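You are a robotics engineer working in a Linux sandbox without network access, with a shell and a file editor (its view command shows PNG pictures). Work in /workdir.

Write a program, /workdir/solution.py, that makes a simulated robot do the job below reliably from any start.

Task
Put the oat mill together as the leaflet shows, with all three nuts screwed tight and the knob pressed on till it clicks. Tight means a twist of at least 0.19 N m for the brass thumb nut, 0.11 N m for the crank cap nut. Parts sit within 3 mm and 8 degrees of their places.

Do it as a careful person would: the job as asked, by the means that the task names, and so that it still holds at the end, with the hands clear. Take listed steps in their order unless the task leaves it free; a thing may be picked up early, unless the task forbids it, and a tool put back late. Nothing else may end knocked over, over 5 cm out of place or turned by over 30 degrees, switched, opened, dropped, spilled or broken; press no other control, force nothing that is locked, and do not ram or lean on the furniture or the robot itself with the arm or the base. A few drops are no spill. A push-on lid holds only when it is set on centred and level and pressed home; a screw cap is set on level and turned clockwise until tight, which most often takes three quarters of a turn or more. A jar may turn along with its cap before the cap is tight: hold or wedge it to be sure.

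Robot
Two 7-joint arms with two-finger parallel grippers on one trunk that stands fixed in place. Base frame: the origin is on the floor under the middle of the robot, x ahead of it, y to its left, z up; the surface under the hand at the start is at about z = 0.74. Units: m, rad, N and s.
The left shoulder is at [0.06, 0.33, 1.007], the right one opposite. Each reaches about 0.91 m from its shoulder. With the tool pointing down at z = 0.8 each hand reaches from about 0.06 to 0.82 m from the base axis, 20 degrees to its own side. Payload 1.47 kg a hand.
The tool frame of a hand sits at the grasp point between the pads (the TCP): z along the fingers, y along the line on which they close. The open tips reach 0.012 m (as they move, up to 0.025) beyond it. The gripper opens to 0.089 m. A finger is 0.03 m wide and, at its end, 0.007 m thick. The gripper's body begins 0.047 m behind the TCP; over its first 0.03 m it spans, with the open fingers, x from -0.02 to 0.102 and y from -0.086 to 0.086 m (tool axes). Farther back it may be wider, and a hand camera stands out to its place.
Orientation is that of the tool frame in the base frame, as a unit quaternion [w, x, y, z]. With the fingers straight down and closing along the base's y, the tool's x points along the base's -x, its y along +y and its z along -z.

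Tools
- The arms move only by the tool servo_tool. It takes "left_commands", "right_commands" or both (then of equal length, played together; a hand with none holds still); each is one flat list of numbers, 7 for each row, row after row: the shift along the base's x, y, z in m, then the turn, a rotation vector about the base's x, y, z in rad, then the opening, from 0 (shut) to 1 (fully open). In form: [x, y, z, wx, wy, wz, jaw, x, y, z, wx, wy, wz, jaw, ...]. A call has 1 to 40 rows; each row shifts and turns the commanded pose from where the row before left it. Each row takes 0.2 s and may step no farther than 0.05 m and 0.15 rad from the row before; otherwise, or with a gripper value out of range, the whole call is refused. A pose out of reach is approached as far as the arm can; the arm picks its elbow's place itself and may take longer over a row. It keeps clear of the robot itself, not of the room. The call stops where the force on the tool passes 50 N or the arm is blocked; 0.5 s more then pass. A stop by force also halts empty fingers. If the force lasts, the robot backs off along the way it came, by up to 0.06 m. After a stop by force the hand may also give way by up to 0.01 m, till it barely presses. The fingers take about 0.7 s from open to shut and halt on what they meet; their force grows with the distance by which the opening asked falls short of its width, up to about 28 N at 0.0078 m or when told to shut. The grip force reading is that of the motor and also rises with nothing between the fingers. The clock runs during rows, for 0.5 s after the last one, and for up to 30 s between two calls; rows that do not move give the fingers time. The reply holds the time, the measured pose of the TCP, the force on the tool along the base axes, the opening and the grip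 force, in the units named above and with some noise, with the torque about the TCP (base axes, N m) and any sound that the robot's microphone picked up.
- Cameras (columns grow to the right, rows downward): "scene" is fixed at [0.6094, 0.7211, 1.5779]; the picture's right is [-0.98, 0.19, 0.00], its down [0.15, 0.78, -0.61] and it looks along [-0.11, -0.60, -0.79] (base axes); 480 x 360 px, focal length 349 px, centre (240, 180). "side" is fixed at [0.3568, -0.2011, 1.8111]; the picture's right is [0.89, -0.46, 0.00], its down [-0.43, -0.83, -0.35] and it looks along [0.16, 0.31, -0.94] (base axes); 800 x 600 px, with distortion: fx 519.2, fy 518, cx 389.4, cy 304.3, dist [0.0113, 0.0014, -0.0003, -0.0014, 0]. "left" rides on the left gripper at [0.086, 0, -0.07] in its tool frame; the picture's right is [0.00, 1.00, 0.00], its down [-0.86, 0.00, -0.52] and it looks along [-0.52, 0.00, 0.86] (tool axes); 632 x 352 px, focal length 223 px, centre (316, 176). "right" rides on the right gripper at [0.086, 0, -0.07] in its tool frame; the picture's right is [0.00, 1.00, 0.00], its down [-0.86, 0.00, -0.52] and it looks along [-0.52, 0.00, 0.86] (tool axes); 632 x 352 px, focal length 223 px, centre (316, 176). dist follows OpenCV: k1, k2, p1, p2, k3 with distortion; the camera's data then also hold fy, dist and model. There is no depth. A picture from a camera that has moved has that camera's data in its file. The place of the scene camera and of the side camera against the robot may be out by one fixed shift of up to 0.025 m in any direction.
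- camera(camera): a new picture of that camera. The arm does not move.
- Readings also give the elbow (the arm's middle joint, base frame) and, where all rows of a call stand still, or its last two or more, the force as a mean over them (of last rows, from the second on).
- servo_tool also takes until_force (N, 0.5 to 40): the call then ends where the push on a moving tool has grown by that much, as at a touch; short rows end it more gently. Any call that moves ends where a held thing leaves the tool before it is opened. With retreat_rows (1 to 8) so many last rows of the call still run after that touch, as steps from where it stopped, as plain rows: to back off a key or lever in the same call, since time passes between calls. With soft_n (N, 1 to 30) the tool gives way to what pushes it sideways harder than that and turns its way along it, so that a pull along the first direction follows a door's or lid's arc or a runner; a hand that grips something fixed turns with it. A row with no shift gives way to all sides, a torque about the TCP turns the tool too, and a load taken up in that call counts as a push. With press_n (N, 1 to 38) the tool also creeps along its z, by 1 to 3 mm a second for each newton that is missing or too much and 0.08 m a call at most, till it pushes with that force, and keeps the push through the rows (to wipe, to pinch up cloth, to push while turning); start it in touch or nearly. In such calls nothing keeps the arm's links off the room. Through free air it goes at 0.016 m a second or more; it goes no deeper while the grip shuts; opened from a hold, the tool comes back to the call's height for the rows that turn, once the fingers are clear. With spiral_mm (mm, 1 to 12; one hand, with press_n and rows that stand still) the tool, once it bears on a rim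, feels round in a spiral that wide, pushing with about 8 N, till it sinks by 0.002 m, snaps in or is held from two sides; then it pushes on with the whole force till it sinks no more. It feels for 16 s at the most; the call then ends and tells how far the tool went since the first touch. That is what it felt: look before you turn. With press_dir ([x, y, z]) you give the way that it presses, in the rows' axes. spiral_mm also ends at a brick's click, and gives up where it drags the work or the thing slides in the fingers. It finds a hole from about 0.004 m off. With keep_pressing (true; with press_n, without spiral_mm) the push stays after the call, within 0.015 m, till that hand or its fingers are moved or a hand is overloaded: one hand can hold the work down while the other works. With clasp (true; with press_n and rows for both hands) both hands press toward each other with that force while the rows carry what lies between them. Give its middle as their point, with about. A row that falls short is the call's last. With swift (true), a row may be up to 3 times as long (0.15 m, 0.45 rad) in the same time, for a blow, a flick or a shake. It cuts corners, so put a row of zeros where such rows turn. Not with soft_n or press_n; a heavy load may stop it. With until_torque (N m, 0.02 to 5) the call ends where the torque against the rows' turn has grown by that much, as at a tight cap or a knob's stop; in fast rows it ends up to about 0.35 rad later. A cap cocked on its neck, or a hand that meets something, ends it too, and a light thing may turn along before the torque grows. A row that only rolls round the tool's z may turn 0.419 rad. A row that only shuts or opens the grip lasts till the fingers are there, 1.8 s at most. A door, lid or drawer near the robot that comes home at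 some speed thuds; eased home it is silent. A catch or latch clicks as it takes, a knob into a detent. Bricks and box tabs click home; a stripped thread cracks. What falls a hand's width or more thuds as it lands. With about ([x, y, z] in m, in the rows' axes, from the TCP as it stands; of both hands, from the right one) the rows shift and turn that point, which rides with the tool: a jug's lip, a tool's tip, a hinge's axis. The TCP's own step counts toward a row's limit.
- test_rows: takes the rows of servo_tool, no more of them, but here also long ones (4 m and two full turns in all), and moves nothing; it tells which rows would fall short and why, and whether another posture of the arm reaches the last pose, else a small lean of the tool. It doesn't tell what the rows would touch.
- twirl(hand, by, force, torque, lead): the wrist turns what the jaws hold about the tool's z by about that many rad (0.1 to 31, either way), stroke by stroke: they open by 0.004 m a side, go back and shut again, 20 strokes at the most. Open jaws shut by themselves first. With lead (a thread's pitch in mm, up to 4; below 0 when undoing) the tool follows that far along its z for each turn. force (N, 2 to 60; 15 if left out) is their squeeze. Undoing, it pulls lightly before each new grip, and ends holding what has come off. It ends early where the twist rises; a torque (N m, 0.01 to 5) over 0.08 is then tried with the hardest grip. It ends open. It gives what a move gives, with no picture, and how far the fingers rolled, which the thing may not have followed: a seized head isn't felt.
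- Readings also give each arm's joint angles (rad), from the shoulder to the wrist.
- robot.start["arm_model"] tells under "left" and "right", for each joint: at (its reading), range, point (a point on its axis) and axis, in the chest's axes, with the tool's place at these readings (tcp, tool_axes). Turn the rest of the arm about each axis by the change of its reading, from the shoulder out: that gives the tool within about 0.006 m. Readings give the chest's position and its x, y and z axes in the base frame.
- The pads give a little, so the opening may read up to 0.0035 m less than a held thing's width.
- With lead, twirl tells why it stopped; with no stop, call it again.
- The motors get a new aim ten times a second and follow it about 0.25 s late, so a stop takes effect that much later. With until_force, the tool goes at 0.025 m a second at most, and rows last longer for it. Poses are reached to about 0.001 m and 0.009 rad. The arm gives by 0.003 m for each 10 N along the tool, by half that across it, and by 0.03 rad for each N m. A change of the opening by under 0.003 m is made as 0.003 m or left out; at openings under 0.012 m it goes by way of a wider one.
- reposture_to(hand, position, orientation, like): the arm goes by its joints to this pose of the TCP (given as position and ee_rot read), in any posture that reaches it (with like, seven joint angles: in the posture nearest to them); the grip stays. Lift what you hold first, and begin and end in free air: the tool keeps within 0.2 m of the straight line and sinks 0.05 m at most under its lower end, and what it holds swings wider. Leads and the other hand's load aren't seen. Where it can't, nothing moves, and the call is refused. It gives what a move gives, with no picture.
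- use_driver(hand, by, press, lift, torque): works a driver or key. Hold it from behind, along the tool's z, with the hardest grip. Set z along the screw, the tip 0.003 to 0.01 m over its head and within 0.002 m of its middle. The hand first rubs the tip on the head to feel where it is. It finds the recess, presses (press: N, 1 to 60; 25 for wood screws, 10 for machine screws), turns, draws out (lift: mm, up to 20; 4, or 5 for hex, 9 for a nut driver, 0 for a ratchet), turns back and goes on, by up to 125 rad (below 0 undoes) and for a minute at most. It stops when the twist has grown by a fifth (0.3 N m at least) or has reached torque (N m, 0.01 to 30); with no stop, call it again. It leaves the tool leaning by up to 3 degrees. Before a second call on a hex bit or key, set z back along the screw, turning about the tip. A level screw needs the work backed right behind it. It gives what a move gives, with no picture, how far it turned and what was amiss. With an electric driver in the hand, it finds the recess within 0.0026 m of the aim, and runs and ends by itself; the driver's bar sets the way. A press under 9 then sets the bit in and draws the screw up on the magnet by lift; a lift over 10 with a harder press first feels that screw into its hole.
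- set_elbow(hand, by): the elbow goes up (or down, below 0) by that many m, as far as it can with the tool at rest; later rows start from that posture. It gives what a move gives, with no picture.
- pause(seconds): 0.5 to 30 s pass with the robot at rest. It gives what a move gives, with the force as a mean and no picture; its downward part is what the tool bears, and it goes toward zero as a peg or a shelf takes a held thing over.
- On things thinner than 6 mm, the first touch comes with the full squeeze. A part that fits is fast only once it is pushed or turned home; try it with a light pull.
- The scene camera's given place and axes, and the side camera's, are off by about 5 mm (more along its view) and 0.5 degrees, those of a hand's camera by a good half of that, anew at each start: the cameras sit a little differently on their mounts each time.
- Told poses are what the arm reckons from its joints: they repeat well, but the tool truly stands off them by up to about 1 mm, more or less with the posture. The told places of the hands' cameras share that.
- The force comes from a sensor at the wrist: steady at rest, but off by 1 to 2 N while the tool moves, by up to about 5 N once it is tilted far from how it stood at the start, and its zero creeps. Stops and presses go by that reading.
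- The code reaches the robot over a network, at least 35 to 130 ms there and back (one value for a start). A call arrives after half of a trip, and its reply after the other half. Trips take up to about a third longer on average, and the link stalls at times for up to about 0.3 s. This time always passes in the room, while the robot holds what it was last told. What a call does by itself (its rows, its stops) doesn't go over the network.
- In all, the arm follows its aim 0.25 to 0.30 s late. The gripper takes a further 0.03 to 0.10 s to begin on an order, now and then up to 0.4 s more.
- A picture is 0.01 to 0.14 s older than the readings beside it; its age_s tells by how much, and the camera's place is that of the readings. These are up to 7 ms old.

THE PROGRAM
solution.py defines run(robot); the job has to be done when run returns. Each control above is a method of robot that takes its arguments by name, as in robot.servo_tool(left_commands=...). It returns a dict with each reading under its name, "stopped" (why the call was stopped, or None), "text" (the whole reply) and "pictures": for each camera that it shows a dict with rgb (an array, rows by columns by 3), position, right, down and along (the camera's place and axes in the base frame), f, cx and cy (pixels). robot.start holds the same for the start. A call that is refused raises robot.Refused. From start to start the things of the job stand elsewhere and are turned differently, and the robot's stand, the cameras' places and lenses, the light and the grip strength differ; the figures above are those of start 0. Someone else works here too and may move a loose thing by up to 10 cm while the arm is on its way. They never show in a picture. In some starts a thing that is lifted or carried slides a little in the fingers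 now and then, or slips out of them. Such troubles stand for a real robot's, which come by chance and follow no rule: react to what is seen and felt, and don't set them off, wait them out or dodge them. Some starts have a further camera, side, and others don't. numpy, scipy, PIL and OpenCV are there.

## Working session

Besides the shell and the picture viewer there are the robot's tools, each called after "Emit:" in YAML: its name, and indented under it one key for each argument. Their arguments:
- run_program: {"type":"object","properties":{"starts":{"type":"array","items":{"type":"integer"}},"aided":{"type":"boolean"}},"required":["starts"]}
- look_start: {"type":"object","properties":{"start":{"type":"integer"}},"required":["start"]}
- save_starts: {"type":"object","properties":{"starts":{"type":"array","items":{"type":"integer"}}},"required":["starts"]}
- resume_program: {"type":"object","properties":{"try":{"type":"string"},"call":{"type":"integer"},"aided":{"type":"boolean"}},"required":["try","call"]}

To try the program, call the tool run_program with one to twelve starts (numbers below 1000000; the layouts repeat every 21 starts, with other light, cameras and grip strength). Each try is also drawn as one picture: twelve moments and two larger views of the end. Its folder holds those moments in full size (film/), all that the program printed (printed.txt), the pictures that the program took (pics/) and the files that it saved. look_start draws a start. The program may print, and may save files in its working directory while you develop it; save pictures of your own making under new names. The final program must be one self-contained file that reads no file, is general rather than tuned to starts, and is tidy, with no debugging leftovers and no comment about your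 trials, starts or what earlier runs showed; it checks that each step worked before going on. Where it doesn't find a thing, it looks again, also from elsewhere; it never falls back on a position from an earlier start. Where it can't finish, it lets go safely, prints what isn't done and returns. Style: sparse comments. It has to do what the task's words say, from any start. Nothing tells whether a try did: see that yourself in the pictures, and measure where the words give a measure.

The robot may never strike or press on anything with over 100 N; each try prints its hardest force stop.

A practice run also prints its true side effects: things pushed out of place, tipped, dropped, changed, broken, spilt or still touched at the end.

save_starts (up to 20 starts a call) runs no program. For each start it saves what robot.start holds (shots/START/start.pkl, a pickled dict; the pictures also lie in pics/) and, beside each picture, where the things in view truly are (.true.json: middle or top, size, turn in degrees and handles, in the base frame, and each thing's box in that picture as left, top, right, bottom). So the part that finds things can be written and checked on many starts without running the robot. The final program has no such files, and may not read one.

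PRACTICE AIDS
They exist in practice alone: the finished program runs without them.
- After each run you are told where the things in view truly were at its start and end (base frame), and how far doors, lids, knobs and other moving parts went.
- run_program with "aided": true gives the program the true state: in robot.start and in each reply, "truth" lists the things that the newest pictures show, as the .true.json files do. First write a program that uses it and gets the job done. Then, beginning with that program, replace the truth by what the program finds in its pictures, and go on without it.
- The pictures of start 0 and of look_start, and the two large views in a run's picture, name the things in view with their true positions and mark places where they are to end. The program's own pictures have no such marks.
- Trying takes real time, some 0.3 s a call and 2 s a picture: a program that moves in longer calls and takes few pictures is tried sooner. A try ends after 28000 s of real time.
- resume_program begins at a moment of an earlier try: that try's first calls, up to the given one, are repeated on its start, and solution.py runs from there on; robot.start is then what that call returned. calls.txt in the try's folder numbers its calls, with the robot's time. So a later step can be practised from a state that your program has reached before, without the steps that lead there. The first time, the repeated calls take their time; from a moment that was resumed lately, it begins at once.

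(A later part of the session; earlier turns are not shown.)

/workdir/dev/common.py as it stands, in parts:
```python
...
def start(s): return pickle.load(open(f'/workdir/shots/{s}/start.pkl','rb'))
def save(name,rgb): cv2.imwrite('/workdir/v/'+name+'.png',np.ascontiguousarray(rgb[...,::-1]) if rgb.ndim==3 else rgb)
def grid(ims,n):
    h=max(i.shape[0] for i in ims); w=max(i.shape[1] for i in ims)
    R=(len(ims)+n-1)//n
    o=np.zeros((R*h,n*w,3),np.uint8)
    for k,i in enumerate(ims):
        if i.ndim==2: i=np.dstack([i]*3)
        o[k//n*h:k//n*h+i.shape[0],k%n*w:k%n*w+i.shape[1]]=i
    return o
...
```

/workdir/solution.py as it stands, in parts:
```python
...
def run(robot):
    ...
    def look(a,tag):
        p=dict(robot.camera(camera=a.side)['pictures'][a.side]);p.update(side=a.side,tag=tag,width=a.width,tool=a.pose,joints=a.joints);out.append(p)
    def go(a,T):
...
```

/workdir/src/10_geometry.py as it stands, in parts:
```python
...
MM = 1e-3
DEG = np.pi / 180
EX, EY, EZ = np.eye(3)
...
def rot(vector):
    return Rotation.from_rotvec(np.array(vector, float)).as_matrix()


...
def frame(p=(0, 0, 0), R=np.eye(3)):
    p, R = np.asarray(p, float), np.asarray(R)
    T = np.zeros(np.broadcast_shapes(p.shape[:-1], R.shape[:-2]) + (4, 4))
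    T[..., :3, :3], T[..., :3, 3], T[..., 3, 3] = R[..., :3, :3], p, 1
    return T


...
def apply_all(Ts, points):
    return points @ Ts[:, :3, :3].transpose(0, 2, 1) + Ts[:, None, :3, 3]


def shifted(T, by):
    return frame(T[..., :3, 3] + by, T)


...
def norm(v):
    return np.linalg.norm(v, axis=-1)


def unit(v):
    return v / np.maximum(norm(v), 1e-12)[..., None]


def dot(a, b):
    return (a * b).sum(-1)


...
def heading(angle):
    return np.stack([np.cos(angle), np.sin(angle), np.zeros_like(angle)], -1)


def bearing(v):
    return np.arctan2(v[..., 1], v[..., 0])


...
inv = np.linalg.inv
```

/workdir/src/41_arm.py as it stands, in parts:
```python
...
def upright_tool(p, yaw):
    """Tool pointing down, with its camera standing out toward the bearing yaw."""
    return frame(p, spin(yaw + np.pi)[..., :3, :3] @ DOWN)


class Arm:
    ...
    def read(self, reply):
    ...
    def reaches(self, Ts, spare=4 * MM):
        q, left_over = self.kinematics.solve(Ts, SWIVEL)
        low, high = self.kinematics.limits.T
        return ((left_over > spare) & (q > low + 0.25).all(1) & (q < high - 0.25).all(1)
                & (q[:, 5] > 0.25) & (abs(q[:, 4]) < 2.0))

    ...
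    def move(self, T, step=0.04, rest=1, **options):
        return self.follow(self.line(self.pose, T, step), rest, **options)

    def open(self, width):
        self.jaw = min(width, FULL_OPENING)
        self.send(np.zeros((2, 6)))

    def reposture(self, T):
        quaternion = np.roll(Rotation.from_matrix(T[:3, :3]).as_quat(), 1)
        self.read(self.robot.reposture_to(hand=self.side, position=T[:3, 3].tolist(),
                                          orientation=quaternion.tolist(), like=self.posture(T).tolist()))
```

Emit:
run_program:
  starts: [0,3,4,6,7,16]

```text
start 0: the program ran to its end; ended at 99 s after 62 calls; force stops 0; side effects: none; picture: runs/008_start0/film.png
truly, at the start (base frame, m): flour cup middle [0.434, 0.244, 0.767], turned 93.0 degrees; flour sieve middle [0.481, 0.445, 0.758], turned 94.0 degrees; spacer post middle [0.393, 0.132, 0.768], turned 20.0 degrees; spacer post middle [0.723, 0.483, 0.768], turned 167.0 degrees; spacer post middle [0.682, 0.35, 0.777], turned -90.0 degrees; spacer post middle [0.729, 0.1, 0.777], turned 131.0 degrees; burr deck middle [0.477, 0.034, 0.759], turned -149.0 degrees; mill axle middle [0.682, -0.075, 0.806], turned -90.0 degrees; cone burr middle [0.723, -0.264, 0.763], turned -174.0 degrees; ring burr middle [0.512, 0.24, 0.76], turned 28.0 degrees; mill hopper middle [0.556, 0.467, 0.767], turned -4.0 degrees; mill bridge middle [0.414, -0.131, 0.752], turned 98.0 degrees; mill crank middle [0.484, -0.219, 0.761], turned -90.0 degrees; brass thumb nut middle [0.482, 0.177, 0.757], turned 74.0 degrees; brass thumb nut middle [0.733, -0.145, 0.757], turned -73.0 degrees; crank cap nut middle [0.592, -0.215, 0.758], turned -90.0 degrees
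truly, at the end (base frame, m): flour cup middle [0.434, 0.244, 0.767], turned 93.0 degrees; flour sieve middle [0.481, 0.445, 0.758], turned 94.0 degrees; spacer post middle [0.393, 0.132, 0.768], turned 20.0 degrees; spacer post middle [0.723, 0.483, 0.768], turned 167.0 degrees; spacer post middle [0.682, 0.35, 0.777], turned -90.0 degrees; spacer post middle [0.729, 0.1, 0.777], turned 131.0 degrees; burr deck middle [0.477, 0.034, 0.759], turned -149.0 degrees; mill axle middle [0.682, -0.075, 0.806], turned -90.0 degrees; cone burr middle [0.723, -0.264, 0.763], turned -174.0 degrees; ring burr middle [0.512, 0.24, 0.76], turned 28.0 degrees; mill hopper middle [0.556, 0.467, 0.767], turned -4.0 degrees; mill bridge middle [0.414, -0.131, 0.752], turned 98.0 degrees; mill crank middle [0.484, -0.219, 0.761], turned -90.0 degrees; brass thumb nut middle [0.482, 0.177, 0.757], turned 74.0 degrees; brass thumb nut middle [0.733, -0.145, 0.757], turned -73.0 degrees; crank cap nut middle [0.592, -0.215, 0.758], turned -90.0 degrees
left [0.49 0.14 1.  ] None [-1.11  0.2   1.02  0.01  0.22 -0.03 -0.17]
left [0.66 0.19 1.  ] None [ 0.65  0.02 -0.97 -0.01  0.51  0.02 -0.29]
left [0.66 0.35 1.  ] None [ 0.8   0.03 -1.11 -0.01  0.52  0.02 -0.3 ]
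left [0.66 0.45 1.  ] None [ 1.    0.23 -1.59 -0.03  0.9   0.14 -0.48]
left [0.55 0.41 1.  ] None [ 2.51  0.22 -2.83 -0.02  0.69  0.07 -0.51]
left [0.6  0.23 1.  ] None [ 1.62  0.29 -2.08 -0.03  0.84  0.14 -0.55]
left [0.42 0.34 1.08] None [ 1.73  1.   -2.08 -0.01  0.5   0.05 -0.5 ]
right [ 0.49 -0.22  1.  ] None [ 0.79  0.13 -0.72  0.   -0.19 -0.02  0.15]
right [ 0.49 -0.07  1.  ] None [-1.63 -0.14  1.76  0.01 -0.27 -0.02  0.21]
right [0.49 0.08 1.  ] None [-0.82  0.01  1.09 -0.   -0.48  0.01  0.28]
right [0.63 0.01 1.  ] None [-0.31  0.02  0.76 -0.02 -0.57  0.02  0.2 ]
right [ 0.66 -0.13  1.  ] None [-0.57  0.01  0.92  0.   -0.53  0.    0.26]
right [ 0.55 -0.19  1.  ] None [-1.05 -0.13  1.15  0.01 -0.23 -0.02  0.17]
right [ 0.6  -0.01  1.  ] None [-0.33 -0.03  0.51 -0.   -0.28 -0.01  0.15]
right [ 0.42 -0.26  1.08] None [ 0.54  0.04 -0.42 -0.   -0.17 -0.01  0.17]
left [0.61 0.1  0.96] None [ 2.82 -1.17 -2.65 -0.02 -0.32  0.09  0.18]
left [0.61 0.1  0.96] None [ 2.85 -1.15 -2.7  -0.02 -0.28  0.08  0.16]
left [0.61 0.1  0.96] None [ 2.85 -1.15 -2.69 -0.02 -0.29  0.08  0.16]
left [0.61 0.1  0.96] None [ 2.84 -1.15 -2.68 -0.02 -0.29  0.08  0.16]
left [0.61 0.1  0.96] None [ 2.87 -1.13 -2.72 -0.02 -0.26  0.07  0.15]
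left [0.61 0.1  0.96] None [ 2.89 -1.12 -2.76 -0.02 -0.23  0.06  0.13]
left [0.42 0.34 1.08] None [ 1.9   0.94 -2.19 -0.    0.43  0.02 -0.43]
right [0.6  0.09 0.96] None [-0.25 -0.    0.58 -0.   -0.44 -0.    0.16]
right [0.6  0.09 0.96] None [-0.3   0.01  0.71 -0.   -0.55  0.01  0.2 ]
right [0.6  0.09 0.96] None [-0.35  0.03  0.84 -0.   -0.65  0.02  0.23]
right [0.6  0.09 0.96] None [-0.42  0.06  1.02  0.01 -0.79  0.04  0.28]
right [0.6  0.09 0.96] None [-0.44  0.1   1.12 -0.04 -0.88  0.09  0.3 ]

start 3: the program ran to its end; ended at 99 s after 62 calls; force stops 0; side effects: none; picture: runs/008_start3/film.png
truly, at the start (base frame, m): flour cup middle [0.541, 0.271, 0.767], turned 98.0 degrees; flour sieve middle [0.609, 0.363, 0.758], turned 155.0 degrees; spacer post middle [0.43, 0.107, 0.777], turned 152.0 degrees; spacer post middle [0.406, 0.291, 0.768], turned -147.0 degrees; spacer post middle [0.682, 0.35, 0.777], turned -90.0 degrees; spacer post middle [0.699, 0.436, 0.777], turned -32.0 degrees; burr deck middle [0.478, -0.052, 0.759], turned 119.0 degrees; mill axle middle [0.682, -0.075, 0.806], turned -90.0 degrees; cone burr middle [0.646, -0.225, 0.763], turned -90.0 degrees; ring burr middle [0.76, 0.392, 0.756], turned -66.0 degrees; mill hopper middle [0.654, 0.257, 0.77], turned 88.0 degrees; mill bridge middle [0.414, 0.427, 0.751], turned 94.0 degrees; mill crank middle [0.506, -0.202, 0.761], turned -51.0 degrees; brass thumb nut middle [0.723, -0.225, 0.757], turned 83.0 degrees; brass thumb nut middle [0.743, -0.165, 0.757], turned -59.0 degrees; crank cap nut middle [0.592, -0.215, 0.758], turned -90.0 degrees
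truly, at the end (base frame, m): flour cup middle [0.541, 0.271, 0.767], turned 98.0 degrees; flour sieve middle [0.609, 0.363, 0.758], turned 155.0 degrees; spacer post middle [0.43, 0.107, 0.777], turned 152.0 degrees; spacer post middle [0.406, 0.291, 0.768], turned -147.0 degrees; spacer post middle [0.682, 0.35, 0.777], turned -90.0 degrees; spacer post middle [0.699, 0.436, 0.777], turned -32.0 degrees; burr deck middle [0.478, -0.052, 0.759], turned 119.0 degrees; mill axle middle [0.682, -0.075, 0.806], turned -90.0 degrees; cone burr middle [0.646, -0.225, 0.763], turned -90.0 degrees; ring burr middle [0.76, 0.392, 0.756], turned -66.0 degrees; mill hopper middle [0.654, 0.257, 0.77], turned 88.0 degrees; mill bridge middle [0.414, 0.427, 0.751], turned 94.0 degrees; mill crank middle [0.506, -0.202, 0.761], turned -51.0 degrees; brass thumb nut middle [0.723, -0.225, 0.757], turned 83.0 degrees; brass thumb nut middle [0.743, -0.165, 0.757], turned -59.0 degrees; crank cap nut middle [0.592, -0.215, 0.758], turned -90.0 degrees
left [0.49 0.11 1.  ] None [ 1.82 -0.19 -1.92  0.01  0.24 -0.02 -0.18]
left [0.66 0.16 1.  ] None [ 0.6   0.02 -0.93 -0.    0.51  0.01 -0.27]
left [0.66 0.32 1.  ] None [ 0.79  0.01 -1.08  0.    0.5   0.01 -0.29]
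left [0.66 0.42 1.  ] None [ 1.03  0.22 -1.59 -0.03  0.88  0.13 -0.49]
left [0.55 0.38 1.  ] None [ 2.59  0.18 -2.88 -0.01  0.64  0.05 -0.48]
left [0.6 0.2 1. ] None [ 1.54  0.25 -1.98 -0.03  0.8   0.11 -0.52]
left [0.42 0.34 1.08] None [ 1.78  0.97 -2.1  -0.01  0.48  0.04 -0.48]
right [ 0.49 -0.25  1.  ] None [ 0.77  0.12 -0.7   0.   -0.18 -0.02  0.15]
right [ 0.49 -0.1   1.  ] None [-1.79 -0.17  1.9   0.01 -0.25 -0.03  0.2 ]
right [0.49 0.05 1.  ] None [-0.92 -0.01  1.16  0.   -0.44 -0.01  0.28]
right [ 0.64 -0.01  1.  ] None [-0.33  0.02  0.76 -0.01 -0.55  0.02  0.2 ]
right [ 0.66 -0.16  1.  ] None [-0.59  0.02  0.92 -0.01 -0.5   0.01  0.26]
right [ 0.55 -0.22  1.  ] None [-1.11 -0.14  1.21  0.   -0.23 -0.02  0.17]
right [ 0.6  -0.04  1.  ] None [-0.37 -0.03  0.54 -0.01 -0.27 -0.01  0.15]
right [ 0.42 -0.26  1.08] None [ 0.57  0.05 -0.46 -0.   -0.18 -0.01  0.17]
left [0.61 0.08 0.96] None [ 2.85 -1.21 -2.66 -0.04 -0.32  0.1   0.17]
left [0.61 0.08 0.96] None [ 2.83 -1.2  -2.65 -0.01 -0.32  0.09  0.18]
left [0.61 0.08 0.96] None [ 2.84 -1.2  -2.66 -0.02 -0.32  0.09  0.18]
left [0.61 0.08 0.96] None [ 2.82 -1.21 -2.63 -0.02 -0.33  0.09  0.19]
left [0.61 0.08 0.96] None [ 2.84 -1.2  -2.67 -0.02 -0.3   0.08  0.16]
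left [0.61 0.08 0.96] None [ 2.9  -1.16 -2.77 -0.02 -0.23  0.06  0.13]
left [0.42 0.34 1.08] None [ 1.93  0.93 -2.2  -0.    0.41  0.02 -0.41]
right [0.61 0.08 0.96] None [-0.23 -0.01  0.54  0.01 -0.41 -0.01  0.15]
right [0.61 0.08 0.96] None [-0.29 -0.    0.68  0.01 -0.52 -0.01  0.19]
right [0.61 0.08 0.96] None [-0.35  0.04  0.86 -0.03 -0.67  0.04  0.23]
right [0.61 0.08 0.96] None [-0.39  0.06  0.97 -0.02 -0.76  0.06  0.26]
right [0.61 0.08 0.96] None [-0.43  0.09  1.08 -0.02 -0.85  0.07  0.29]

start 4: the program ran to its end; ended at 100 s after 62 calls; force stops 0; side effects: none; picture: runs/008_start4/film.png
truly, at the start (base frame, m): flour cup middle [0.668, 0.445, 0.767], turned -160.0 degrees; flour sieve middle [0.58, 0.3, 0.758], turned 174.0 degrees; spacer post middle [0.646, -0.063, 0.777], turned 141.0 degrees; spacer post middle [0.595, 0.434, 0.777], turned -69.0 degrees; spacer post middle [0.732, 0.35, 0.777], turned -90.0 degrees; spacer post middle [0.529, 0.415, 0.777], turned 132.0 degrees; burr deck middle [0.575, 0.09, 0.759], turned -90.0 degrees; mill axle middle [0.732, -0.075, 0.806], turned -90.0 degrees; cone burr middle [0.578, -0.28, 0.759], turned 147.0 degrees; ring burr middle [0.795, 0.171, 0.76], turned -98.0 degrees; mill hopper middle [0.669, 0.26, 0.77], turned -81.0 degrees; mill bridge middle [0.503, 0.09, 0.755], turned -90.0 degrees; mill crank middle [0.543, -0.087, 0.761], turned -147.0 degrees; brass thumb nut middle [0.506, 0.215, 0.757], turned 65.0 degrees; brass thumb nut middle [0.781, -0.184, 0.757], turned 21.0 degrees; crank cap nut middle [0.642, -0.215, 0.758], turned -90.0 degrees
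truly, at the end (base frame, m): flour cup middle [0.668, 0.445, 0.767], turned -160.0 degrees; flour sieve middle [0.58, 0.3, 0.758], turned 174.0 degrees; spacer post middle [0.646, -0.063, 0.777], turned 141.0 degrees; spacer post middle [0.595, 0.434, 0.777], turned -69.0 degrees; spacer post middle [0.732, 0.35, 0.777], turned -90.0 degrees; spacer post middle [0.529, 0.415, 0.777], turned 132.0 degrees; burr deck middle [0.575, 0.09, 0.759], turned -90.0 degrees; mill axle middle [0.732, -0.075, 0.806], turned -90.0 degrees; cone burr middle [0.578, -0.28, 0.759], turned 147.0 degrees; ring burr middle [0.795, 0.171, 0.76], turned -98.0 degrees; mill hopper middle [0.669, 0.26, 0.77], turned -81.0 degrees; mill bridge middle [0.503, 0.09, 0.755], turned -90.0 degrees; mill crank middle [0.543, -0.087, 0.761], turned -147.0 degrees; brass thumb nut middle [0.506, 0.215, 0.757], turned 65.0 degrees; brass thumb nut middle [0.781, -0.184, 0.757], turned 21.0 degrees; crank cap nut middle [0.642, -0.215, 0.758], turned -90.0 degrees
left [0.53 0.39 1.  ] None [-0.9   0.2   0.8   0.01  0.22 -0.02 -0.17]
left [0.53 0.24 1.  ] None [-1.15  0.22  1.05  0.01  0.23 -0.03 -0.18]
left [0.53 0.09 1.  ] None [ 1.26 -0.08 -1.42 -0.    0.32 -0.01 -0.24]
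left [0.7  0.14 1.  ] None [ 0.3   0.01 -0.73  0.    0.54  0.01 -0.19]
left [0.7 0.3 1. ] None [ 0.5   0.02 -0.87 -0.    0.53  0.01 -0.25]
left [0.7 0.4 1. ] None [ 0.69  0.15 -1.33 -0.03  0.88  0.1  -0.39]
left [0.59 0.36 1.  ] None [ 1.83  0.17 -2.16 -0.01  0.67  0.06 -0.47]
left [0.64 0.18 1.  ] None [ 1.08  0.19 -1.57 -0.02  0.81  0.1  -0.46]
left [0.42 0.34 1.08] None [ 0.77 -0.32 -0.46 -0.04 -0.38  0.18  0.38]
right [ 0.53 -0.27  1.  ] None [ 1.3   0.21 -1.2   0.01 -0.23 -0.03  0.18]
right [ 0.53 -0.12  1.  ] None [-1.37 -0.1   1.5   0.   -0.3  -0.02  0.22]
right [0.53 0.03 1.  ] None [-0.81  0.    1.08  0.   -0.47  0.    0.28]
right [ 0.66 -0.04  1.  ] None [-0.36  0.02  0.78 -0.   -0.55  0.01  0.21]
right [ 0.7  -0.18  1.  ] None [-0.38  0.01  0.77  0.   -0.52  0.    0.21]
right [ 0.59 -0.24  1.  ] None [-0.69 -0.09  0.8   0.01 -0.22 -0.02  0.15]
right [ 0.42 -0.26  1.08] None [ 0.58  0.05 -0.46  0.   -0.18 -0.01  0.17]
left [0.67 0.07 0.96] None [ 2.79 -1.86 -2.09 -0.07 -0.86  0.3   0.29]
left [0.67 0.07 0.96] None [ 2.79 -1.82 -2.17 -0.06 -0.79  0.26  0.28]
left [0.67 0.07 0.96] None [ 2.79 -1.77 -2.25 -0.03 -0.71  0.21  0.26]
left [0.67 0.07 0.96] None [ 2.82 -1.73 -2.35 -0.04 -0.62  0.18  0.24]
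left [0.67 0.07 0.96] None [ 2.85 -1.68 -2.46 -0.04 -0.53  0.14  0.21]
left [0.67 0.07 0.96] None [ 2.86 -1.66 -2.52 -0.03 -0.48  0.12  0.19]
left [0.42 0.34 1.08] None [ 1.11 -0.64 -0.49 -0.08 -0.63  0.42  0.64]
right [0.62 0.04 0.96] None [-0.25 -0.01  0.54  0.   -0.4  -0.01  0.16]
right [0.62 0.04 0.96] None [-0.31  0.01  0.68  0.   -0.51  0.01  0.19]
right [0.62 0.04 0.96] None [-0.4   0.03  0.88 -0.   -0.66  0.03  0.25]
right [0.62 0.04 0.96] None [-0.44  0.06  1.   -0.01 -0.76  0.05  0.29]
right [0.62 0.04 0.96] None [-0.47  0.1   1.11 -0.03 -0.85  0.08  0.31]

start 6: the program ran to its end; ended at 101 s after 62 calls; force stops 0; side effects: none; picture: runs/008_start6/film.png
truly, at the start (base frame, m): flour cup middle [0.306, 0.205, 0.767], turned 119.0 degrees; flour sieve middle [0.362, 0.405, 0.757], turned -31.0 degrees; spacer post middle [0.513, 0.228, 0.777], turned -57.0 degrees; spacer post middle [0.397, 0.31, 0.777], turned 180.0 degrees; spacer post middle [0.532, 0.3, 0.777], turned -90.0 degrees; spacer post middle [0.625, 0.133, 0.752], turned 69.0 degrees; burr deck middle [0.375, 0.04, 0.759], turned -90.0 degrees; mill axle middle [0.532, -0.125, 0.806], turned -90.0 degrees; cone burr middle [0.347, -0.27, 0.763], turned -61.0 degrees; ring burr middle [0.74, 0.354, 0.751], turned -178.0 degrees; mill hopper middle [0.449, 0.178, 0.77], turned -5.0 degrees; mill bridge middle [0.269, 0.018, 0.753], turned -80.0 degrees; mill crank middle [0.294, -0.17, 0.761], turned -65.0 degrees; brass thumb nut middle [0.557, -0.334, 0.753], turned 1.0 degrees; brass thumb nut middle [0.359, -0.123, 0.757], turned 63.0 degrees; crank cap nut middle [0.442, -0.265, 0.758], turned -90.0 degrees
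truly, at the end (base frame, m): flour cup middle [0.306, 0.205, 0.767], turned 119.0 degrees; flour sieve middle [0.362, 0.405, 0.757], turned -31.0 degrees; spacer post middle [0.513, 0.228, 0.777], turned -57.0 degrees; spacer post middle [0.397, 0.31, 0.777], turned 180.0 degrees; spacer post middle [0.532, 0.3, 0.777], turned -90.0 degrees; spacer post middle [0.625, 0.133, 0.752], turned 69.0 degrees; burr deck middle [0.375, 0.04, 0.759], turned -90.0 degrees; mill axle middle [0.532, -0.125, 0.806], turned -90.0 degrees; cone burr middle [0.347, -0.27, 0.763], turned -61.0 degrees; ring burr middle [0.74, 0.354, 0.751], turned -178.0 degrees; mill hopper middle [0.449, 0.178, 0.77], turned -5.0 degrees; mill bridge middle [0.269, 0.018, 0.753], turned -80.0 degrees; mill crank middle [0.294, -0.17, 0.761], turned -65.0 degrees; brass thumb nut middle [0.557, -0.334, 0.753], turned 1.0 degrees; brass thumb nut middle [0.359, -0.123, 0.757], turned 63.0 degrees; crank cap nut middle [0.442, -0.265, 0.758], turned -90.0 degrees
left [0.35 0.4  1.  ] None [ 0.53 -0.18 -0.38 -0.02 -0.3   0.12  0.3 ]
left [0.52 0.15 1.  ] None [ 1.7  -0.14 -1.81 -0.    0.27 -0.02 -0.2 ]
left [0.52 0.31 1.  ] None [-0.77  0.16  0.69  0.01  0.19 -0.02 -0.15]
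left [0.52 0.41 1.  ] None [-0.91  0.18  0.82  0.    0.21 -0.02 -0.16]
left [0.46 0.19 1.  ] None [-0.78  0.1   0.7   0.    0.19 -0.02 -0.16]
right [0.35 0.04 1.  ] None [ 0.8   0.18 -0.72  0.01 -0.2  -0.03  0.15]
right [ 0.52 -0.01  1.  ] None [-1.08 -0.03  1.3   0.01 -0.42 -0.01  0.28]
right [ 0.52 -0.17  1.  ] None [-1.83 -0.18  1.94  0.01 -0.26 -0.03  0.2 ]
right [ 0.52 -0.27  1.  ] None [ 1.09  0.17 -1.    0.01 -0.21 -0.03  0.16]
right [ 0.46 -0.05  1.  ] None [-2.06 -0.17  2.18  0.01 -0.26 -0.02  0.2 ]
left [0.46 0.06 0.96] None [ 2.   -0.15 -2.1   0.    0.32 -0.02 -0.24]
left [0.46 0.06 0.96] None [ 2.   -0.15 -2.1   0.01  0.31 -0.03 -0.23]
left [0.46 0.06 0.96] None [ 1.99 -0.15 -2.09  0.01  0.31 -0.03 -0.23]
left [0.46 0.06 0.96] None [ 1.99 -0.14 -2.1   0.    0.32 -0.02 -0.24]
left [0.46 0.06 0.96] None [ 2.12 -0.13 -2.23  0.    0.34 -0.02 -0.25]
left [0.46 0.06 0.96] None [ 2.24 -0.12 -2.36  0.    0.35 -0.02 -0.26]
left [0.42 0.34 1.08] None [ 0.98 -0.5  -0.5  -0.06 -0.52  0.31  0.53]
right [0.46 0.06 0.96] None [-1.13 -0.01  1.34  0.   -0.49  0.    0.33]
right [0.46 0.06 0.96] None [-1.26  0.04  1.5  -0.   -0.57  0.01  0.38]
right [0.46 0.06 0.96] None [-1.41  0.13  1.71 -0.01 -0.7   0.05  0.47]
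right [0.46 0.06 0.96] None [-1.49  0.25  1.89 -0.03 -0.85  0.12  0.56]
right [0.46 0.06 0.96] None [-1.56  0.4   2.07 -0.05 -1.02  0.22  0.65]
right [0.46 0.06 0.96] None [-1.58  0.54  2.19 -0.06 -1.16  0.31  0.72]
right [ 0.42 -0.26  1.08] None [-1.47  1.06  1.9  -0.02 -0.62  0.11  0.61]

start 7: the program ran to its end; ended at 98 s after 62 calls; force stops 0; side effects: none; picture: runs/008_start7/film.png
truly, at the start (base frame, m): flour cup middle [0.497, 0.344, 0.767], turned 57.0 degrees; flour sieve middle [0.598, 0.469, 0.754], turned -154.0 degrees; spacer post middle [0.773, 0.498, 0.768], turned -155.0 degrees; spacer post middle [0.494, 0.491, 0.768], turned 83.0 degrees; spacer post middle [0.682, 0.35, 0.777], turned -90.0 degrees; spacer post middle [0.526, 0.251, 0.777], turned 150.0 degrees; burr deck middle [0.521, -0.052, 0.759], turned -96.0 degrees; mill axle middle [0.682, -0.075, 0.806], turned -90.0 degrees; cone burr middle [0.545, -0.228, 0.763], turned -33.0 degrees; ring burr middle [0.606, 0.301, 0.76], turned 154.0 degrees; mill hopper middle [0.825, 0.38, 0.761], turned 64.0 degrees; mill bridge middle [0.432, -0.123, 0.755], turned -103.0 degrees; mill crank middle [0.423, 0.076, 0.755], turned 130.0 degrees; brass thumb nut middle [0.728, -0.257, 0.757], turned 26.0 degrees; brass thumb nut middle [0.57, -0.319, 0.748], turned 48.0 degrees; crank cap nut middle [0.592, -0.215, 0.758], turned -90.0 degrees
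truly, at the end (base frame, m): flour cup middle [0.497, 0.344, 0.767], turned 57.0 degrees; flour sieve middle [0.598, 0.469, 0.754], turned -154.0 degrees; spacer post middle [0.773, 0.498, 0.768], turned -155.0 degrees; spacer post middle [0.494, 0.491, 0.768], turned 83.0 degrees; spacer post middle [0.682, 0.35, 0.777], turned -90.0 degrees; spacer post middle [0.526, 0.251, 0.777], turned 150.0 degrees; burr deck middle [0.521, -0.052, 0.759], turned -96.0 degrees; mill axle middle [0.682, -0.075, 0.806], turned -90.0 degrees; cone burr middle [0.545, -0.228, 0.763], turned -33.0 degrees; ring burr middle [0.606, 0.301, 0.76], turned 154.0 degrees; mill hopper middle [0.825, 0.38, 0.761], turned 64.0 degrees; mill bridge middle [0.432, -0.123, 0.755], turned -103.0 degrees; mill crank middle [0.423, 0.076, 0.755], turned 130.0 degrees; brass thumb nut middle [0.728, -0.257, 0.757], turned 26.0 degrees; brass thumb nut middle [0.57, -0.319, 0.748], turned 48.0 degrees; crank cap nut middle [0.592, -0.215, 0.758], turned -90.0 degrees
left [0.49 0.11 1.  ] None [ 1.89 -0.2  -1.99  0.01  0.24 -0.02 -0.18]
left [0.66 0.16 1.  ] None [ 0.63  0.01 -0.95 -0.    0.5   0.01 -0.27]
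left [0.66 0.32 1.  ] None [ 0.82  0.02 -1.11 -0.01  0.51  0.01 -0.3 ]
left [0.66 0.42 1.  ] None [ 1.07  0.22 -1.61 -0.03  0.87  0.12 -0.48]
left [0.55 0.38 1.  ] None [ 2.68  0.19 -2.97 -0.01  0.65  0.05 -0.49]
left [0.6 0.2 1. ] None [ 1.59  0.27 -2.03 -0.03  0.81  0.12 -0.54]
left [0.42 0.34 1.08] None [ 1.77  0.98 -2.1  -0.01  0.49  0.05 -0.49]
right [ 0.49 -0.25  1.  ] None [ 0.74  0.12 -0.67  0.   -0.18 -0.02  0.15]
right [ 0.49 -0.1   1.  ] None [-1.83 -0.19  1.94  0.01 -0.25 -0.03  0.19]
right [0.49 0.05 1.  ] None [-0.98 -0.    1.22 -0.   -0.46  0.    0.29]
right [ 0.64 -0.01  1.  ] None [-0.37  0.01  0.81  0.01 -0.56  0.01  0.22]
right [ 0.66 -0.16  1.  ] None [-0.61  0.01  0.91 -0.   -0.48  0.01  0.26]
right [ 0.55 -0.22  1.  ] None [-1.15 -0.15  1.26  0.01 -0.23 -0.03  0.17]
right [ 0.6  -0.04  1.  ] None [-0.39 -0.04  0.55  0.01 -0.27 -0.02  0.15]
right [ 0.42 -0.26  1.08] None [ 0.54  0.05 -0.43  0.01 -0.17 -0.02  0.17]
left [0.61 0.08 0.96] None [ 2.84 -1.2  -2.67 -0.02 -0.3   0.08  0.16]
left [0.61 0.08 0.96] None [ 2.84 -1.21 -2.65 -0.02 -0.32  0.09  0.18]
left [0.61 0.08 0.96] None [ 2.85 -1.2  -2.68 -0.02 -0.3   0.09  0.16]
left [0.61 0.08 0.96] None [ 2.83 -1.21 -2.64 -0.02 -0.33  0.09  0.18]
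left [0.61 0.08 0.96] None [ 2.86 -1.19 -2.69 -0.02 -0.3   0.09  0.16]
left [0.61 0.08 0.96] None [ 2.87 -1.17 -2.72 -0.01 -0.27  0.07  0.15]
left [0.42 0.34 1.08] None [ 0.9  -0.43 -0.49 -0.05 -0.47  0.25  0.48]
right [0.61 0.08 0.96] None [-0.25 -0.01  0.57  0.01 -0.43 -0.01  0.15]
right [0.61 0.08 0.96] None [-0.3   0.    0.7   0.01 -0.54  0.    0.19]
right [0.61 0.08 0.96] None [-0.36  0.02  0.83  0.02 -0.64  0.01  0.23]
right [0.61 0.08 0.96] None [-0.4   0.07  1.01 -0.02 -0.79  0.06  0.28]
right [0.61 0.08 0.96] None [-0.44  0.09  1.11 -0.02 -0.87  0.08  0.3 ]

start 16: the program ran to its end; ended at 103 s after 62 calls; force stops 0; side effects: none; picture: runs/008_start16/film.png
truly, at the start (base frame, m): flour cup middle [0.527, 0.422, 0.758], turned -34.0 degrees; flour sieve middle [0.484, 0.177, 0.758], turned -112.0 degrees; spacer post middle [0.589, 0.281, 0.777], turned 84.0 degrees; spacer post middle [0.723, 0.119, 0.761], turned 99.0 degrees; spacer post middle [0.632, 0.25, 0.777], turned -90.0 degrees; spacer post middle [0.78, 0.23, 0.768], turned 173.0 degrees; burr deck middle [0.475, -0.01, 0.759], turned -90.0 degrees; mill axle middle [0.632, -0.175, 0.806], turned -90.0 degrees; cone burr middle [0.698, -0.427, 0.754], turned 172.0 degrees; ring burr middle [0.698, 0.348, 0.757], turned -28.0 degrees; mill hopper middle [0.388, 0.347, 0.767], turned 7.0 degrees; mill bridge middle [0.403, -0.01, 0.755], turned -90.0 degrees; mill crank middle [0.419, -0.279, 0.761], turned -176.0 degrees; brass thumb nut middle [0.354, -0.176, 0.748], turned -74.0 degrees; brass thumb nut middle [0.521, -0.276, 0.757], turned -173.0 degrees; crank cap nut middle [0.542, -0.315, 0.758], turned -90.0 degrees
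truly, at the end (base frame, m): flour cup middle [0.527, 0.422, 0.758], turned -34.0 degrees; flour sieve middle [0.484, 0.177, 0.758], turned -112.0 degrees; spacer post middle [0.589, 0.281, 0.777], turned 84.0 degrees; spacer post middle [0.723, 0.119, 0.761], turned 99.0 degrees; spacer post middle [0.632, 0.25, 0.777], turned -90.0 degrees; spacer post middle [0.78, 0.23, 0.768], turned 173.0 degrees; burr deck middle [0.475, -0.01, 0.759], turned -90.0 degrees; mill axle middle [0.632, -0.175, 0.806], turned -90.0 degrees; cone burr middle [0.698, -0.427, 0.754], turned 172.0 degrees; ring burr middle [0.698, 0.348, 0.757], turned -28.0 degrees; mill hopper middle [0.388, 0.347, 0.767], turned 7.0 degrees; mill bridge middle [0.403, -0.01, 0.755], turned -90.0 degrees; mill crank middle [0.419, -0.279, 0.761], turned -176.0 degrees; brass thumb nut middle [0.354, -0.176, 0.748], turned -74.0 degrees; brass thumb nut middle [0.521, -0.276, 0.757], turned -173.0 degrees; crank cap nut middle [0.542, -0.315, 0.758], turned -90.0 degrees
left [0.43 0.13 1.  ] None [-0.53  0.09  0.47  0.    0.14 -0.02 -0.12]
left [ 0.43 -0.02  1.  ] None [ 1.25 -0.13 -1.37  0.01  0.26 -0.02 -0.19]
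left [0.6  0.03 1.  ] None [ 0.54 -0.01 -0.8  -0.    0.42 -0.   -0.23]
left [0.6  0.19 1.  ] None [ 0.96 -0.04 -1.15  0.    0.38 -0.01 -0.25]
left [0.6  0.29 1.  ] None [ 1.48  0.05 -1.75 -0.    0.54  0.01 -0.37]
left [0.54 0.07 1.  ] None [ 1.36  0.03 -1.61 -0.01  0.5   0.01 -0.33]
left [0.42 0.34 1.08] None [ 0.67 -0.25 -0.43 -0.03 -0.31  0.14  0.31]
right [ 0.43 -0.38  1.  ] None [ 0.58  0.06 -0.51  0.   -0.2  -0.02  0.17]
right [ 0.43 -0.08  1.  ] None [ 0.76  0.14 -0.69  0.01 -0.18 -0.02  0.14]
right [ 0.6  -0.13  1.  ] None [-0.77 -0.03  0.98  0.01 -0.38 -0.02  0.23]
right [ 0.6  -0.29  1.  ] None [-0.94 -0.07  1.09  0.01 -0.31 -0.02  0.21]
right [ 0.6  -0.39  1.  ] None [-0.61 -0.08  0.71  0.   -0.21 -0.01  0.14]
right [ 0.49 -0.35  1.  ] None [ 1.08  0.12 -0.99  0.01 -0.23 -0.02  0.19]
right [ 0.54 -0.17  1.  ] None [-1.16 -0.13  1.28  0.01 -0.25 -0.02  0.18]
left [ 0.56 -0.02  0.96] None [ 2.7  -1.54 -2.19 -0.06 -0.73  0.3   0.35]
left [ 0.56 -0.02  0.96] None [ 2.72 -1.45 -2.31 -0.06 -0.62  0.24  0.3 ]
left [ 0.56 -0.02  0.96] None [ 2.77 -1.35 -2.46 -0.04 -0.49  0.17  0.26]
left [ 0.56 -0.02  0.96] None [ 2.79 -1.3  -2.55 -0.02 -0.4   0.12  0.22]
left [ 0.56 -0.02  0.96] None [ 2.78 -1.32 -2.52 -0.03 -0.43  0.14  0.22]
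left [ 0.56 -0.02  0.96] None [ 2.79 -1.32 -2.52 -0.03 -0.43  0.14  0.23]
left [0.42 0.34 1.08] None [ 1.17 -0.69 -0.48 -0.09 -0.66  0.47  0.68]
right [ 0.56 -0.02  0.96] None [-0.63 -0.04  0.79  0.01 -0.35 -0.02  0.22]
right [ 0.56 -0.02  0.96] None [-0.73 -0.03  0.93  0.   -0.42 -0.01  0.26]
right [ 0.56 -0.02  0.96] None [-0.87  0.01  1.11 -0.   -0.5   0.    0.31]
right [ 0.56 -0.02  0.96] None [-0.98  0.04  1.26  0.   -0.59  0.01  0.36]
right [ 0.56 -0.02  0.96] None [-1.1   0.11  1.45 -0.01 -0.71  0.06  0.43]
right [ 0.56 -0.02  0.96] None [-1.21  0.22  1.64 -0.02 -0.86  0.11  0.52]
right [ 0.42 -0.26  1.08] None [-0.57 -0.21  0.37 -0.01  0.27  0.1  -0.26]
```

```bash
cd /workdir
cd dev; python3 -c "
from common import *
V=pickle.load(open('../runs/008_start16/views.pkl','rb'))
save('a',grid([V[i]['rgb'] for i in (0,2,4,6,9,12,17,19,26)],3))"
```

```text
(no output)
```

View /workdir/v/a.png

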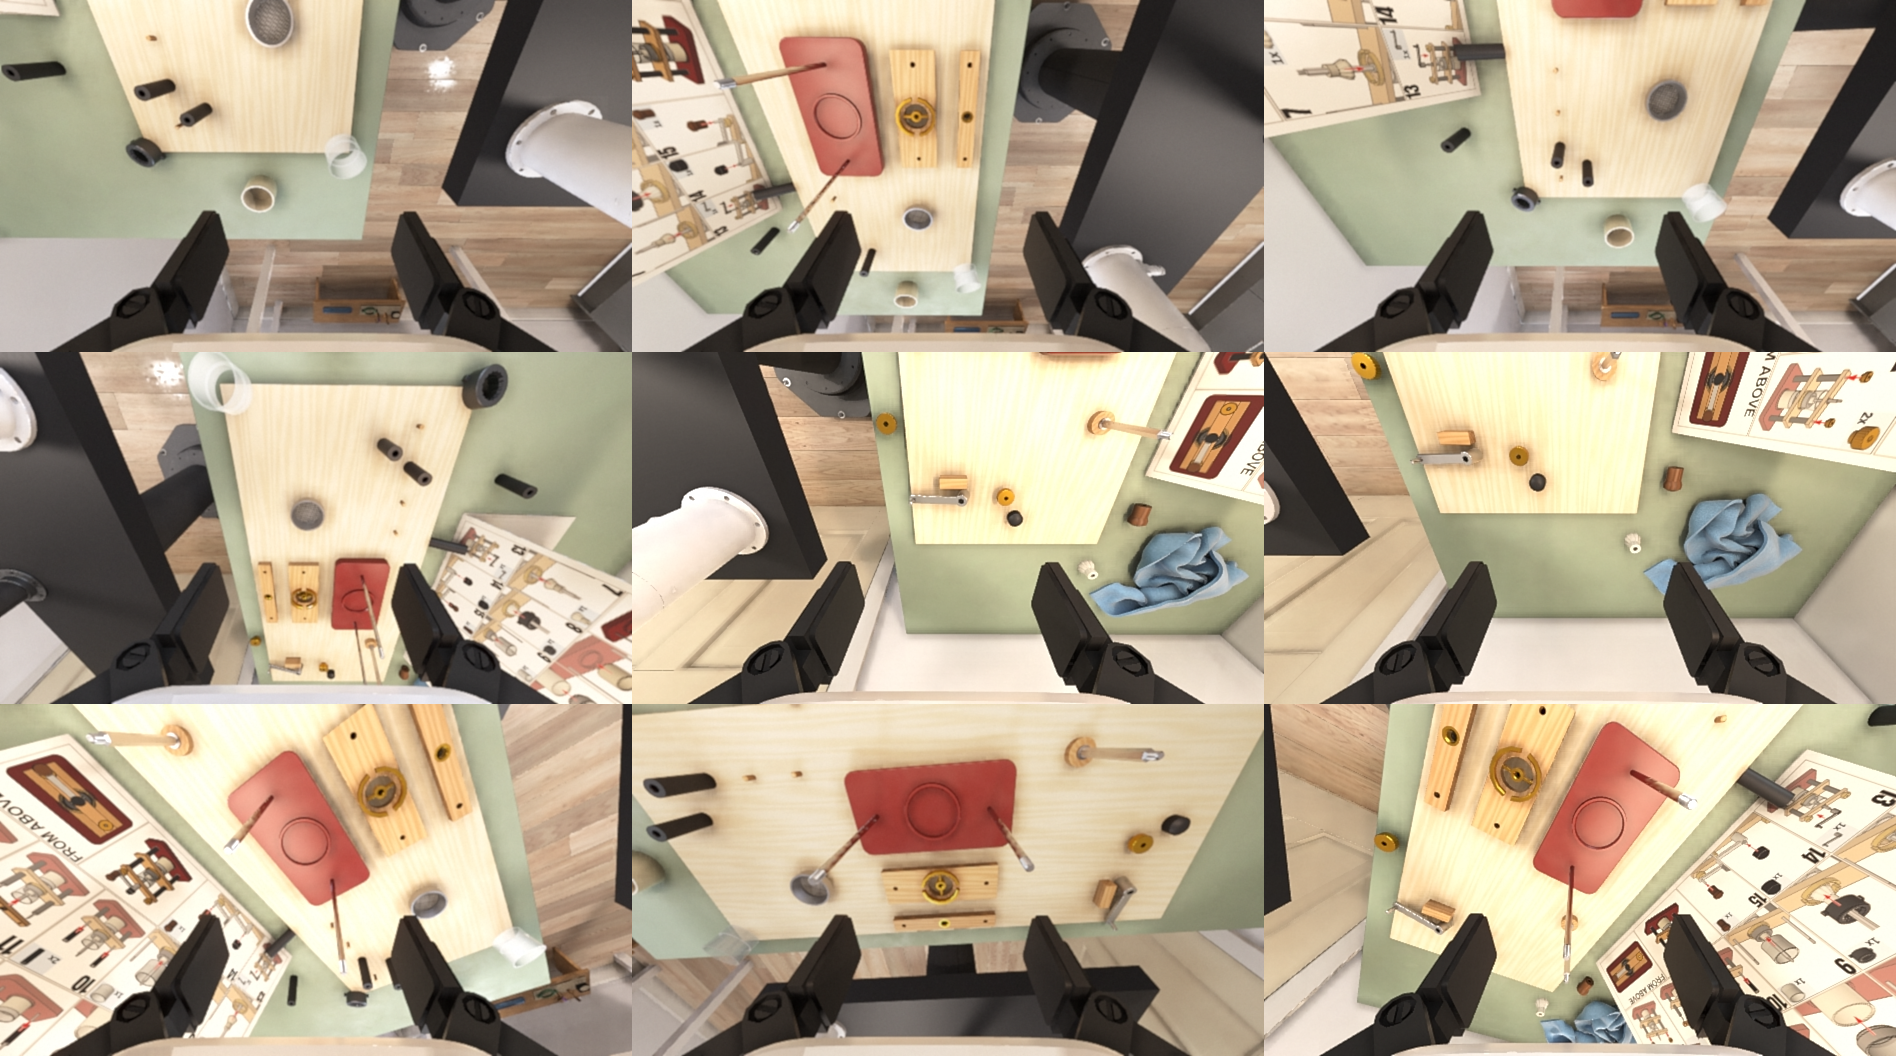

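```bash
cd /workdir/dev; cat > ba.py <<'E'
from common import *
exec(open('../src/10_geometry.py').read())
import time
def cam(p): return frame(p['position'],np.c_[p['right'],p['down'],p['along']])
sift=cv2.SIFT_create(contrastThreshold=.02,enable_precise_upscale=True)
mask=np.ones((352,632),np.uint8);mask[200:]=0;mask[200:325,245:387]=1
for s in (0,3,4,6,7,16):
  V0=pickle.load(open(f'../runs/008_start{s}/views.pkl','rb'))
  for side in('left','right'):
    V=[v for v in V0 if v['side']==side]
    M=np.mean([inv(v['tool'])@cam(v) for v in V],0)
    F=[]
    for v in V:
        k,d=sift.detectAndCompute(cv2.cvtColor(v['rgb'],cv2.COLOR_RGB2GRAY),mask);F.append((np.array([q.pt for q in k])+.5-[316,176],d))
    I=[];U=[]
    for i,j in itertools.combinations(range(len(V)),2):
        for a,b in cv2.BFMatcher().knnMatch(F[i][1],F[j][1],k=2):
            if a.distance<.75*b.distance: I.append((i,j));U.append((F[i][0][a.queryIdx],F[j][0][a.trainIdx]))
    I=np.array(I);U=np.array(U);C=np.array([cam(v) for v in V]);f=V[0]['f']
    def res(x,sel=slice(None)):
        x=np.r_[x,np.zeros(10-len(x))]
        T=(C@frame(x[:3]*MM,rot(x[3:6]*DEG)))[I[sel]];u=(U[sel]-x[6:8])/(f+x[8]);u=u*(1+x[9]*.01*dot(u,u)[...,None])
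        d=unit(np.einsum('nkij,nkj->nki',T[...,:3,:3],np.dstack([u,np.ones(u.shape[:2])])))
        b=unit(T[:,1,:3,3]-T[:,0,:3,3]);n0=np.cross(b,d[:,0]);n1=np.cross(b,d[:,1])
        return f*dot(n0,d[:,1])/np.hypot(norm(n0),norm(n1))
    ok=abs(res(np.zeros(6)))<6
    x=least_squares(res,np.zeros(6),loss='cauchy',f_scale=.5,args=(ok,)).x;ok=abs(res(x))<1.5
    r=least_squares(res,x,loss='cauchy',f_scale=.2,args=(ok,));sd=np.median(abs(r.fun))*1.48
    print(s,side,(M[:3,3]*1e3).round(1),M[0,2].round(4),ok.sum(),sd.round(2),r.x.round(2),(sd*np.sqrt(np.diag(inv(r.jac.T@r.jac)))).round(2),least_squares(res,np.r_[r.x,0,0,0,0],loss='cauchy',f_scale=.2,args=(ok,)).x[6:].round(2))
E
time python3 ba.py
```

```text
0 left [ 86.2   0.1 -70.5] -0.517 1618 0.32 [  0.87  48.59 -77.02   0.27   0.31  -0.25] [ 0.1   7.98 13.32  0.03  0.02  0.02] [-0.33 -2.56 -2.73  0.01]
0 right [ 86.2   0.1 -70.3] -0.5172 1205 0.31 [  5.28 -11.49  16.11  -0.11  -0.18  -0.17] [ 0.14  8.04 13.29  0.03  0.02  0.02] [ 0.07  1.76  1.16 -0.04]
3 left [ 86.1  -0.  -70.5] -0.5173 1125 0.24 [-2.7  -2.03  5.58 -0.05 -0.13 -0.04] [0.06 6.   9.93 0.02 0.01 0.02] [-0.22  1.14  1.15  0.12]
3 right [ 86.2  -0.  -70.3] -0.5171 1495 0.33 [-0.93 -2.   -2.21  0.05 -0.15 -0.11] [ 0.14  7.31 12.08  0.03  0.02  0.02] [-0.54  0.47  0.78  0.27]
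4 left [ 86.4   0.1 -70.6] -0.5174 1212 0.45 [  0.44 -31.4   52.38   0.18  -0.78   0.72] [ 0.32 11.75 19.49  0.05  0.04  0.05] [-0.24  2.76  1.47  0.17]
4 right [ 86.3   0.1 -70.3] -0.5168 1151 0.34 [ -3.19 -19.52  28.68   0.12   0.2    0.01] [ 0.18  9.47 15.67  0.04  0.03  0.03] [0.07 1.24 1.41 0.12]
6 left [ 86.2   0.1 -70.5] -0.5172 822 0.34 [ 0.83 -8.53 16.52 -0.1   0.04 -0.19] [ 0.13  9.45 15.68  0.04  0.02  0.04] [0.03 0.66 1.09 0.02]
6 right [ 86.3  -0.  -70.2] -0.5173 1196 0.31 [  0.84   6.79 -11.24   0.07  -0.04   0.31] [ 0.08  7.52 12.34  0.03  0.01  0.03] [-0.49 -0.42 -1.96  0.22]
7 left [ 86.2  -0.1 -70.6] -0.517 1408 0.33 [-2.61 -8.7  14.53  0.24  0.11  0.05] [ 0.18  7.75 12.8   0.03  0.03  0.03] [-0.01 -1.03 -1.67  0.27]
7 right [ 86.3  -0.  -70.4] -0.5165 1382 0.32 [-2.01 -0.28  1.77 -0.02 -0.37 -0.29] [ 0.13  6.64 11.09  0.03  0.02  0.02] [ 0.27 -0.94 -1.19  0.02]
16 left [ 86.3  -0.1 -70.6] -0.5172 2084 0.24 [ 2.6  -7.82 13.63  0.08  0.19 -0.27] [0.11 4.41 7.23 0.02 0.02 0.02] [-0.16  0.47  0.7   0.01]
16 right [ 86.3  -0.  -70.3] -0.5172 1291 0.3 [ 0.28 -7.28 18.89  0.13 -0.2  -0.09] [ 0.11 12.04 19.86  0.03  0.02  0.02] [-0.   -1.35 -1.95 -0.  ]
real	0m11.700s
user	0m17.666s
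sys	0m1.152s
```

```bash
cd /workdir; cat > src/15_hand.py <<'E'


# The hand, in its tool frame

FULL_OPENING = 0.0887


def fingertip(width):
    """How far the tips reach beyond the tool's origin; they swing on links as they shut."""
    return np.sqrt(0.055 ** 2 - (0.0355 - (FULL_OPENING - width) / 2) ** 2) - 0.030


def hand_boxes(width):
    h, t = width / 2 / MM, fingertip(width) / MM
    finger = np.array([[[-15.5, h, t - 10], [15.5, h + 7, t]],
                       [[-15.5, h, t - 40], [15.5, h + 12, t - 10]],
                       [[-14, h, t - 54], [14, h + 26, t - 40]],
                       [[-14, h, -90], [14, min(h + 53, 87), t - 54]]])
    body = [[[-25, -54, -85], [25, 54, -47]], [[-62, -54, -130], [38, 54, -80]],
            [[35, -17, -130], [110, 17, -66]], [[-50, -50, -290], [50, 50, -130]]]
    return np.concatenate([finger, np.sort(finger * [1, -1, 1], axis=1), body]) * MM


def box_distance(points, boxes):
    nearest = np.inf
    for low, high in boxes:
        out = abs(points - (low + high) / 2) - (high - low) / 2
        nearest = np.minimum(nearest, norm(np.maximum(out, 0)) + np.minimum(out.max(-1), 0))
    return nearest


def box_corners(boxes):
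    return np.array([corner for box in boxes for corner in itertools.product(*box.T)])
E
sed -i '/^FULL_OPENING/d' src/41_arm.py
cat > dev/t3.py <<'E'

import pickle,time
def run(robot):
    A=[Arm(robot,h) for h in('left','right')];out=[];log=open('log.txt','w')
    def look(a,tag):
        r=robot.camera(camera=a.side);p=dict(r['pictures'][a.side]);p.update(side=a.side,tag=tag,width=a.width,tool=a.pose,joints=a.joints,truth=r['truth']);out.append(p)
    park=lambda a:upright_tool([.42,.3*a.sign+.04,1.08],0)
    for a in A: a.reposture(park(a))
    tr=[(t['name'],np.array(t['centre']),t['size']) for t in robot.start['truth']]
    m=[t[1] for t in tr if t[0]=='mill axle'][0]+[-.05,.165,0]
    tr+=[('knob',np.array([.541,-.361,.752]),[.035,.035,.026])]
    ob=tr+[('rod',np.array([m[0],m[1]+d,.83]),[.01,.01,.18]) for d in(-.065,.065)]
    pts=np.concatenate([c+np.array(list(itertools.product(*[np.linspace(-1,1,9)]*3)))*[s[0]/2,s[0]/2,s[2]/2] for n,c,s in ob]+[np.array([[.79+.5*z,y,.74+z] for z in np.arange(0,.3,.01) for y in np.arange(-.12,.34,.01)])])
    for a in A:
        az=bearing(m-a.shoulder)
        for yaw,pitch,roll in[(-2.5,0,0),(-1.6,0,0),(-.5,0,0),(.5,0,0),(1.6,0,0),(2.5,0,0),(2.5,-.4,0),(-2.5,-.4,0),(1.5,0,.4),(-1.5,0,-.4),(1.6,.4,0),(-1.6,.4,0)]:
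            T=upright_tool([m[0]-.05,m[1]+.03*a.sign,.98],az+yaw)@frame(R=rot([roll,pitch,0]))
            if a.reaches(T[None])[0]: a.reposture(T);look(a,'calib')
        for n,c,s in tr:
            if (c[1]>.06)!=(a.sign>0) or (n=='spacer post' and c[0]>.5): continue
            for pitch,back,up,cnt in[(-.65,.035,.02,2),(0,0,.03,3),(.5,-.03,.03,1)]:
                yaws=np.arange(0,6.28,.15);p=c*[1,1,0]+EZ*max(c[2]+up+(s[2]/2 if pitch>-.1 else 0),.782)
                Ts=upright_tool(p+heading(yaws)*(back+(s[0]/2 if pitch<0 else 0)),yaws)@frame(R=rot([0,pitch,0]))
                hi=Ts.copy();hi[:,2,3]=.97
                ok=a.reaches(Ts,.01)&a.reaches(hi)
                for dz in(0,.05,.1): ok&=box_distance(apply_all(inv(shifted(Ts,dz*EZ)),pts),hand_boxes(FULL_OPENING)).min(1)>.008
                idx=np.flatnonzero(ok)
                if not len(idx): continue
                for i in idx[np.unique(np.linspace(0,len(idx),cnt,endpoint=False).astype(int))]:
                    a.reposture(hi[i]);st=a.move(Ts[i]);look(a,n+{-.65:'/side',0:'/obl',.5:'/top'}[pitch]);a.move(hi[i],rest=0)
                    if st: print(n,st,file=log)
        a.reposture(upright_tool([.57,-.15 if a.sign<0 else .3,1.0],np.pi/2*a.sign));a.move(shifted(a.pose,-.16*EZ))
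        for w in(.0887,.07,.054,.04,.026,.018,.008):
            a.open(w);a.move(a.pose,rest=3);look(a,'jaw')
        a.open(1);a.move(shifted(a.pose,.16*EZ))
        a.reposture(park(a))
    pickle.dump(out,open('views.pkl','wb'))
E
cat src/10_geometry.py src/15_hand.py src/40_kin.py src/41_arm.py dev/t3.py > solution.py; (sleep 40; top -bn1 | head -12 > /tmp/top.txt) >/dev/null 2>&1 &
```

```text
(no output)
```

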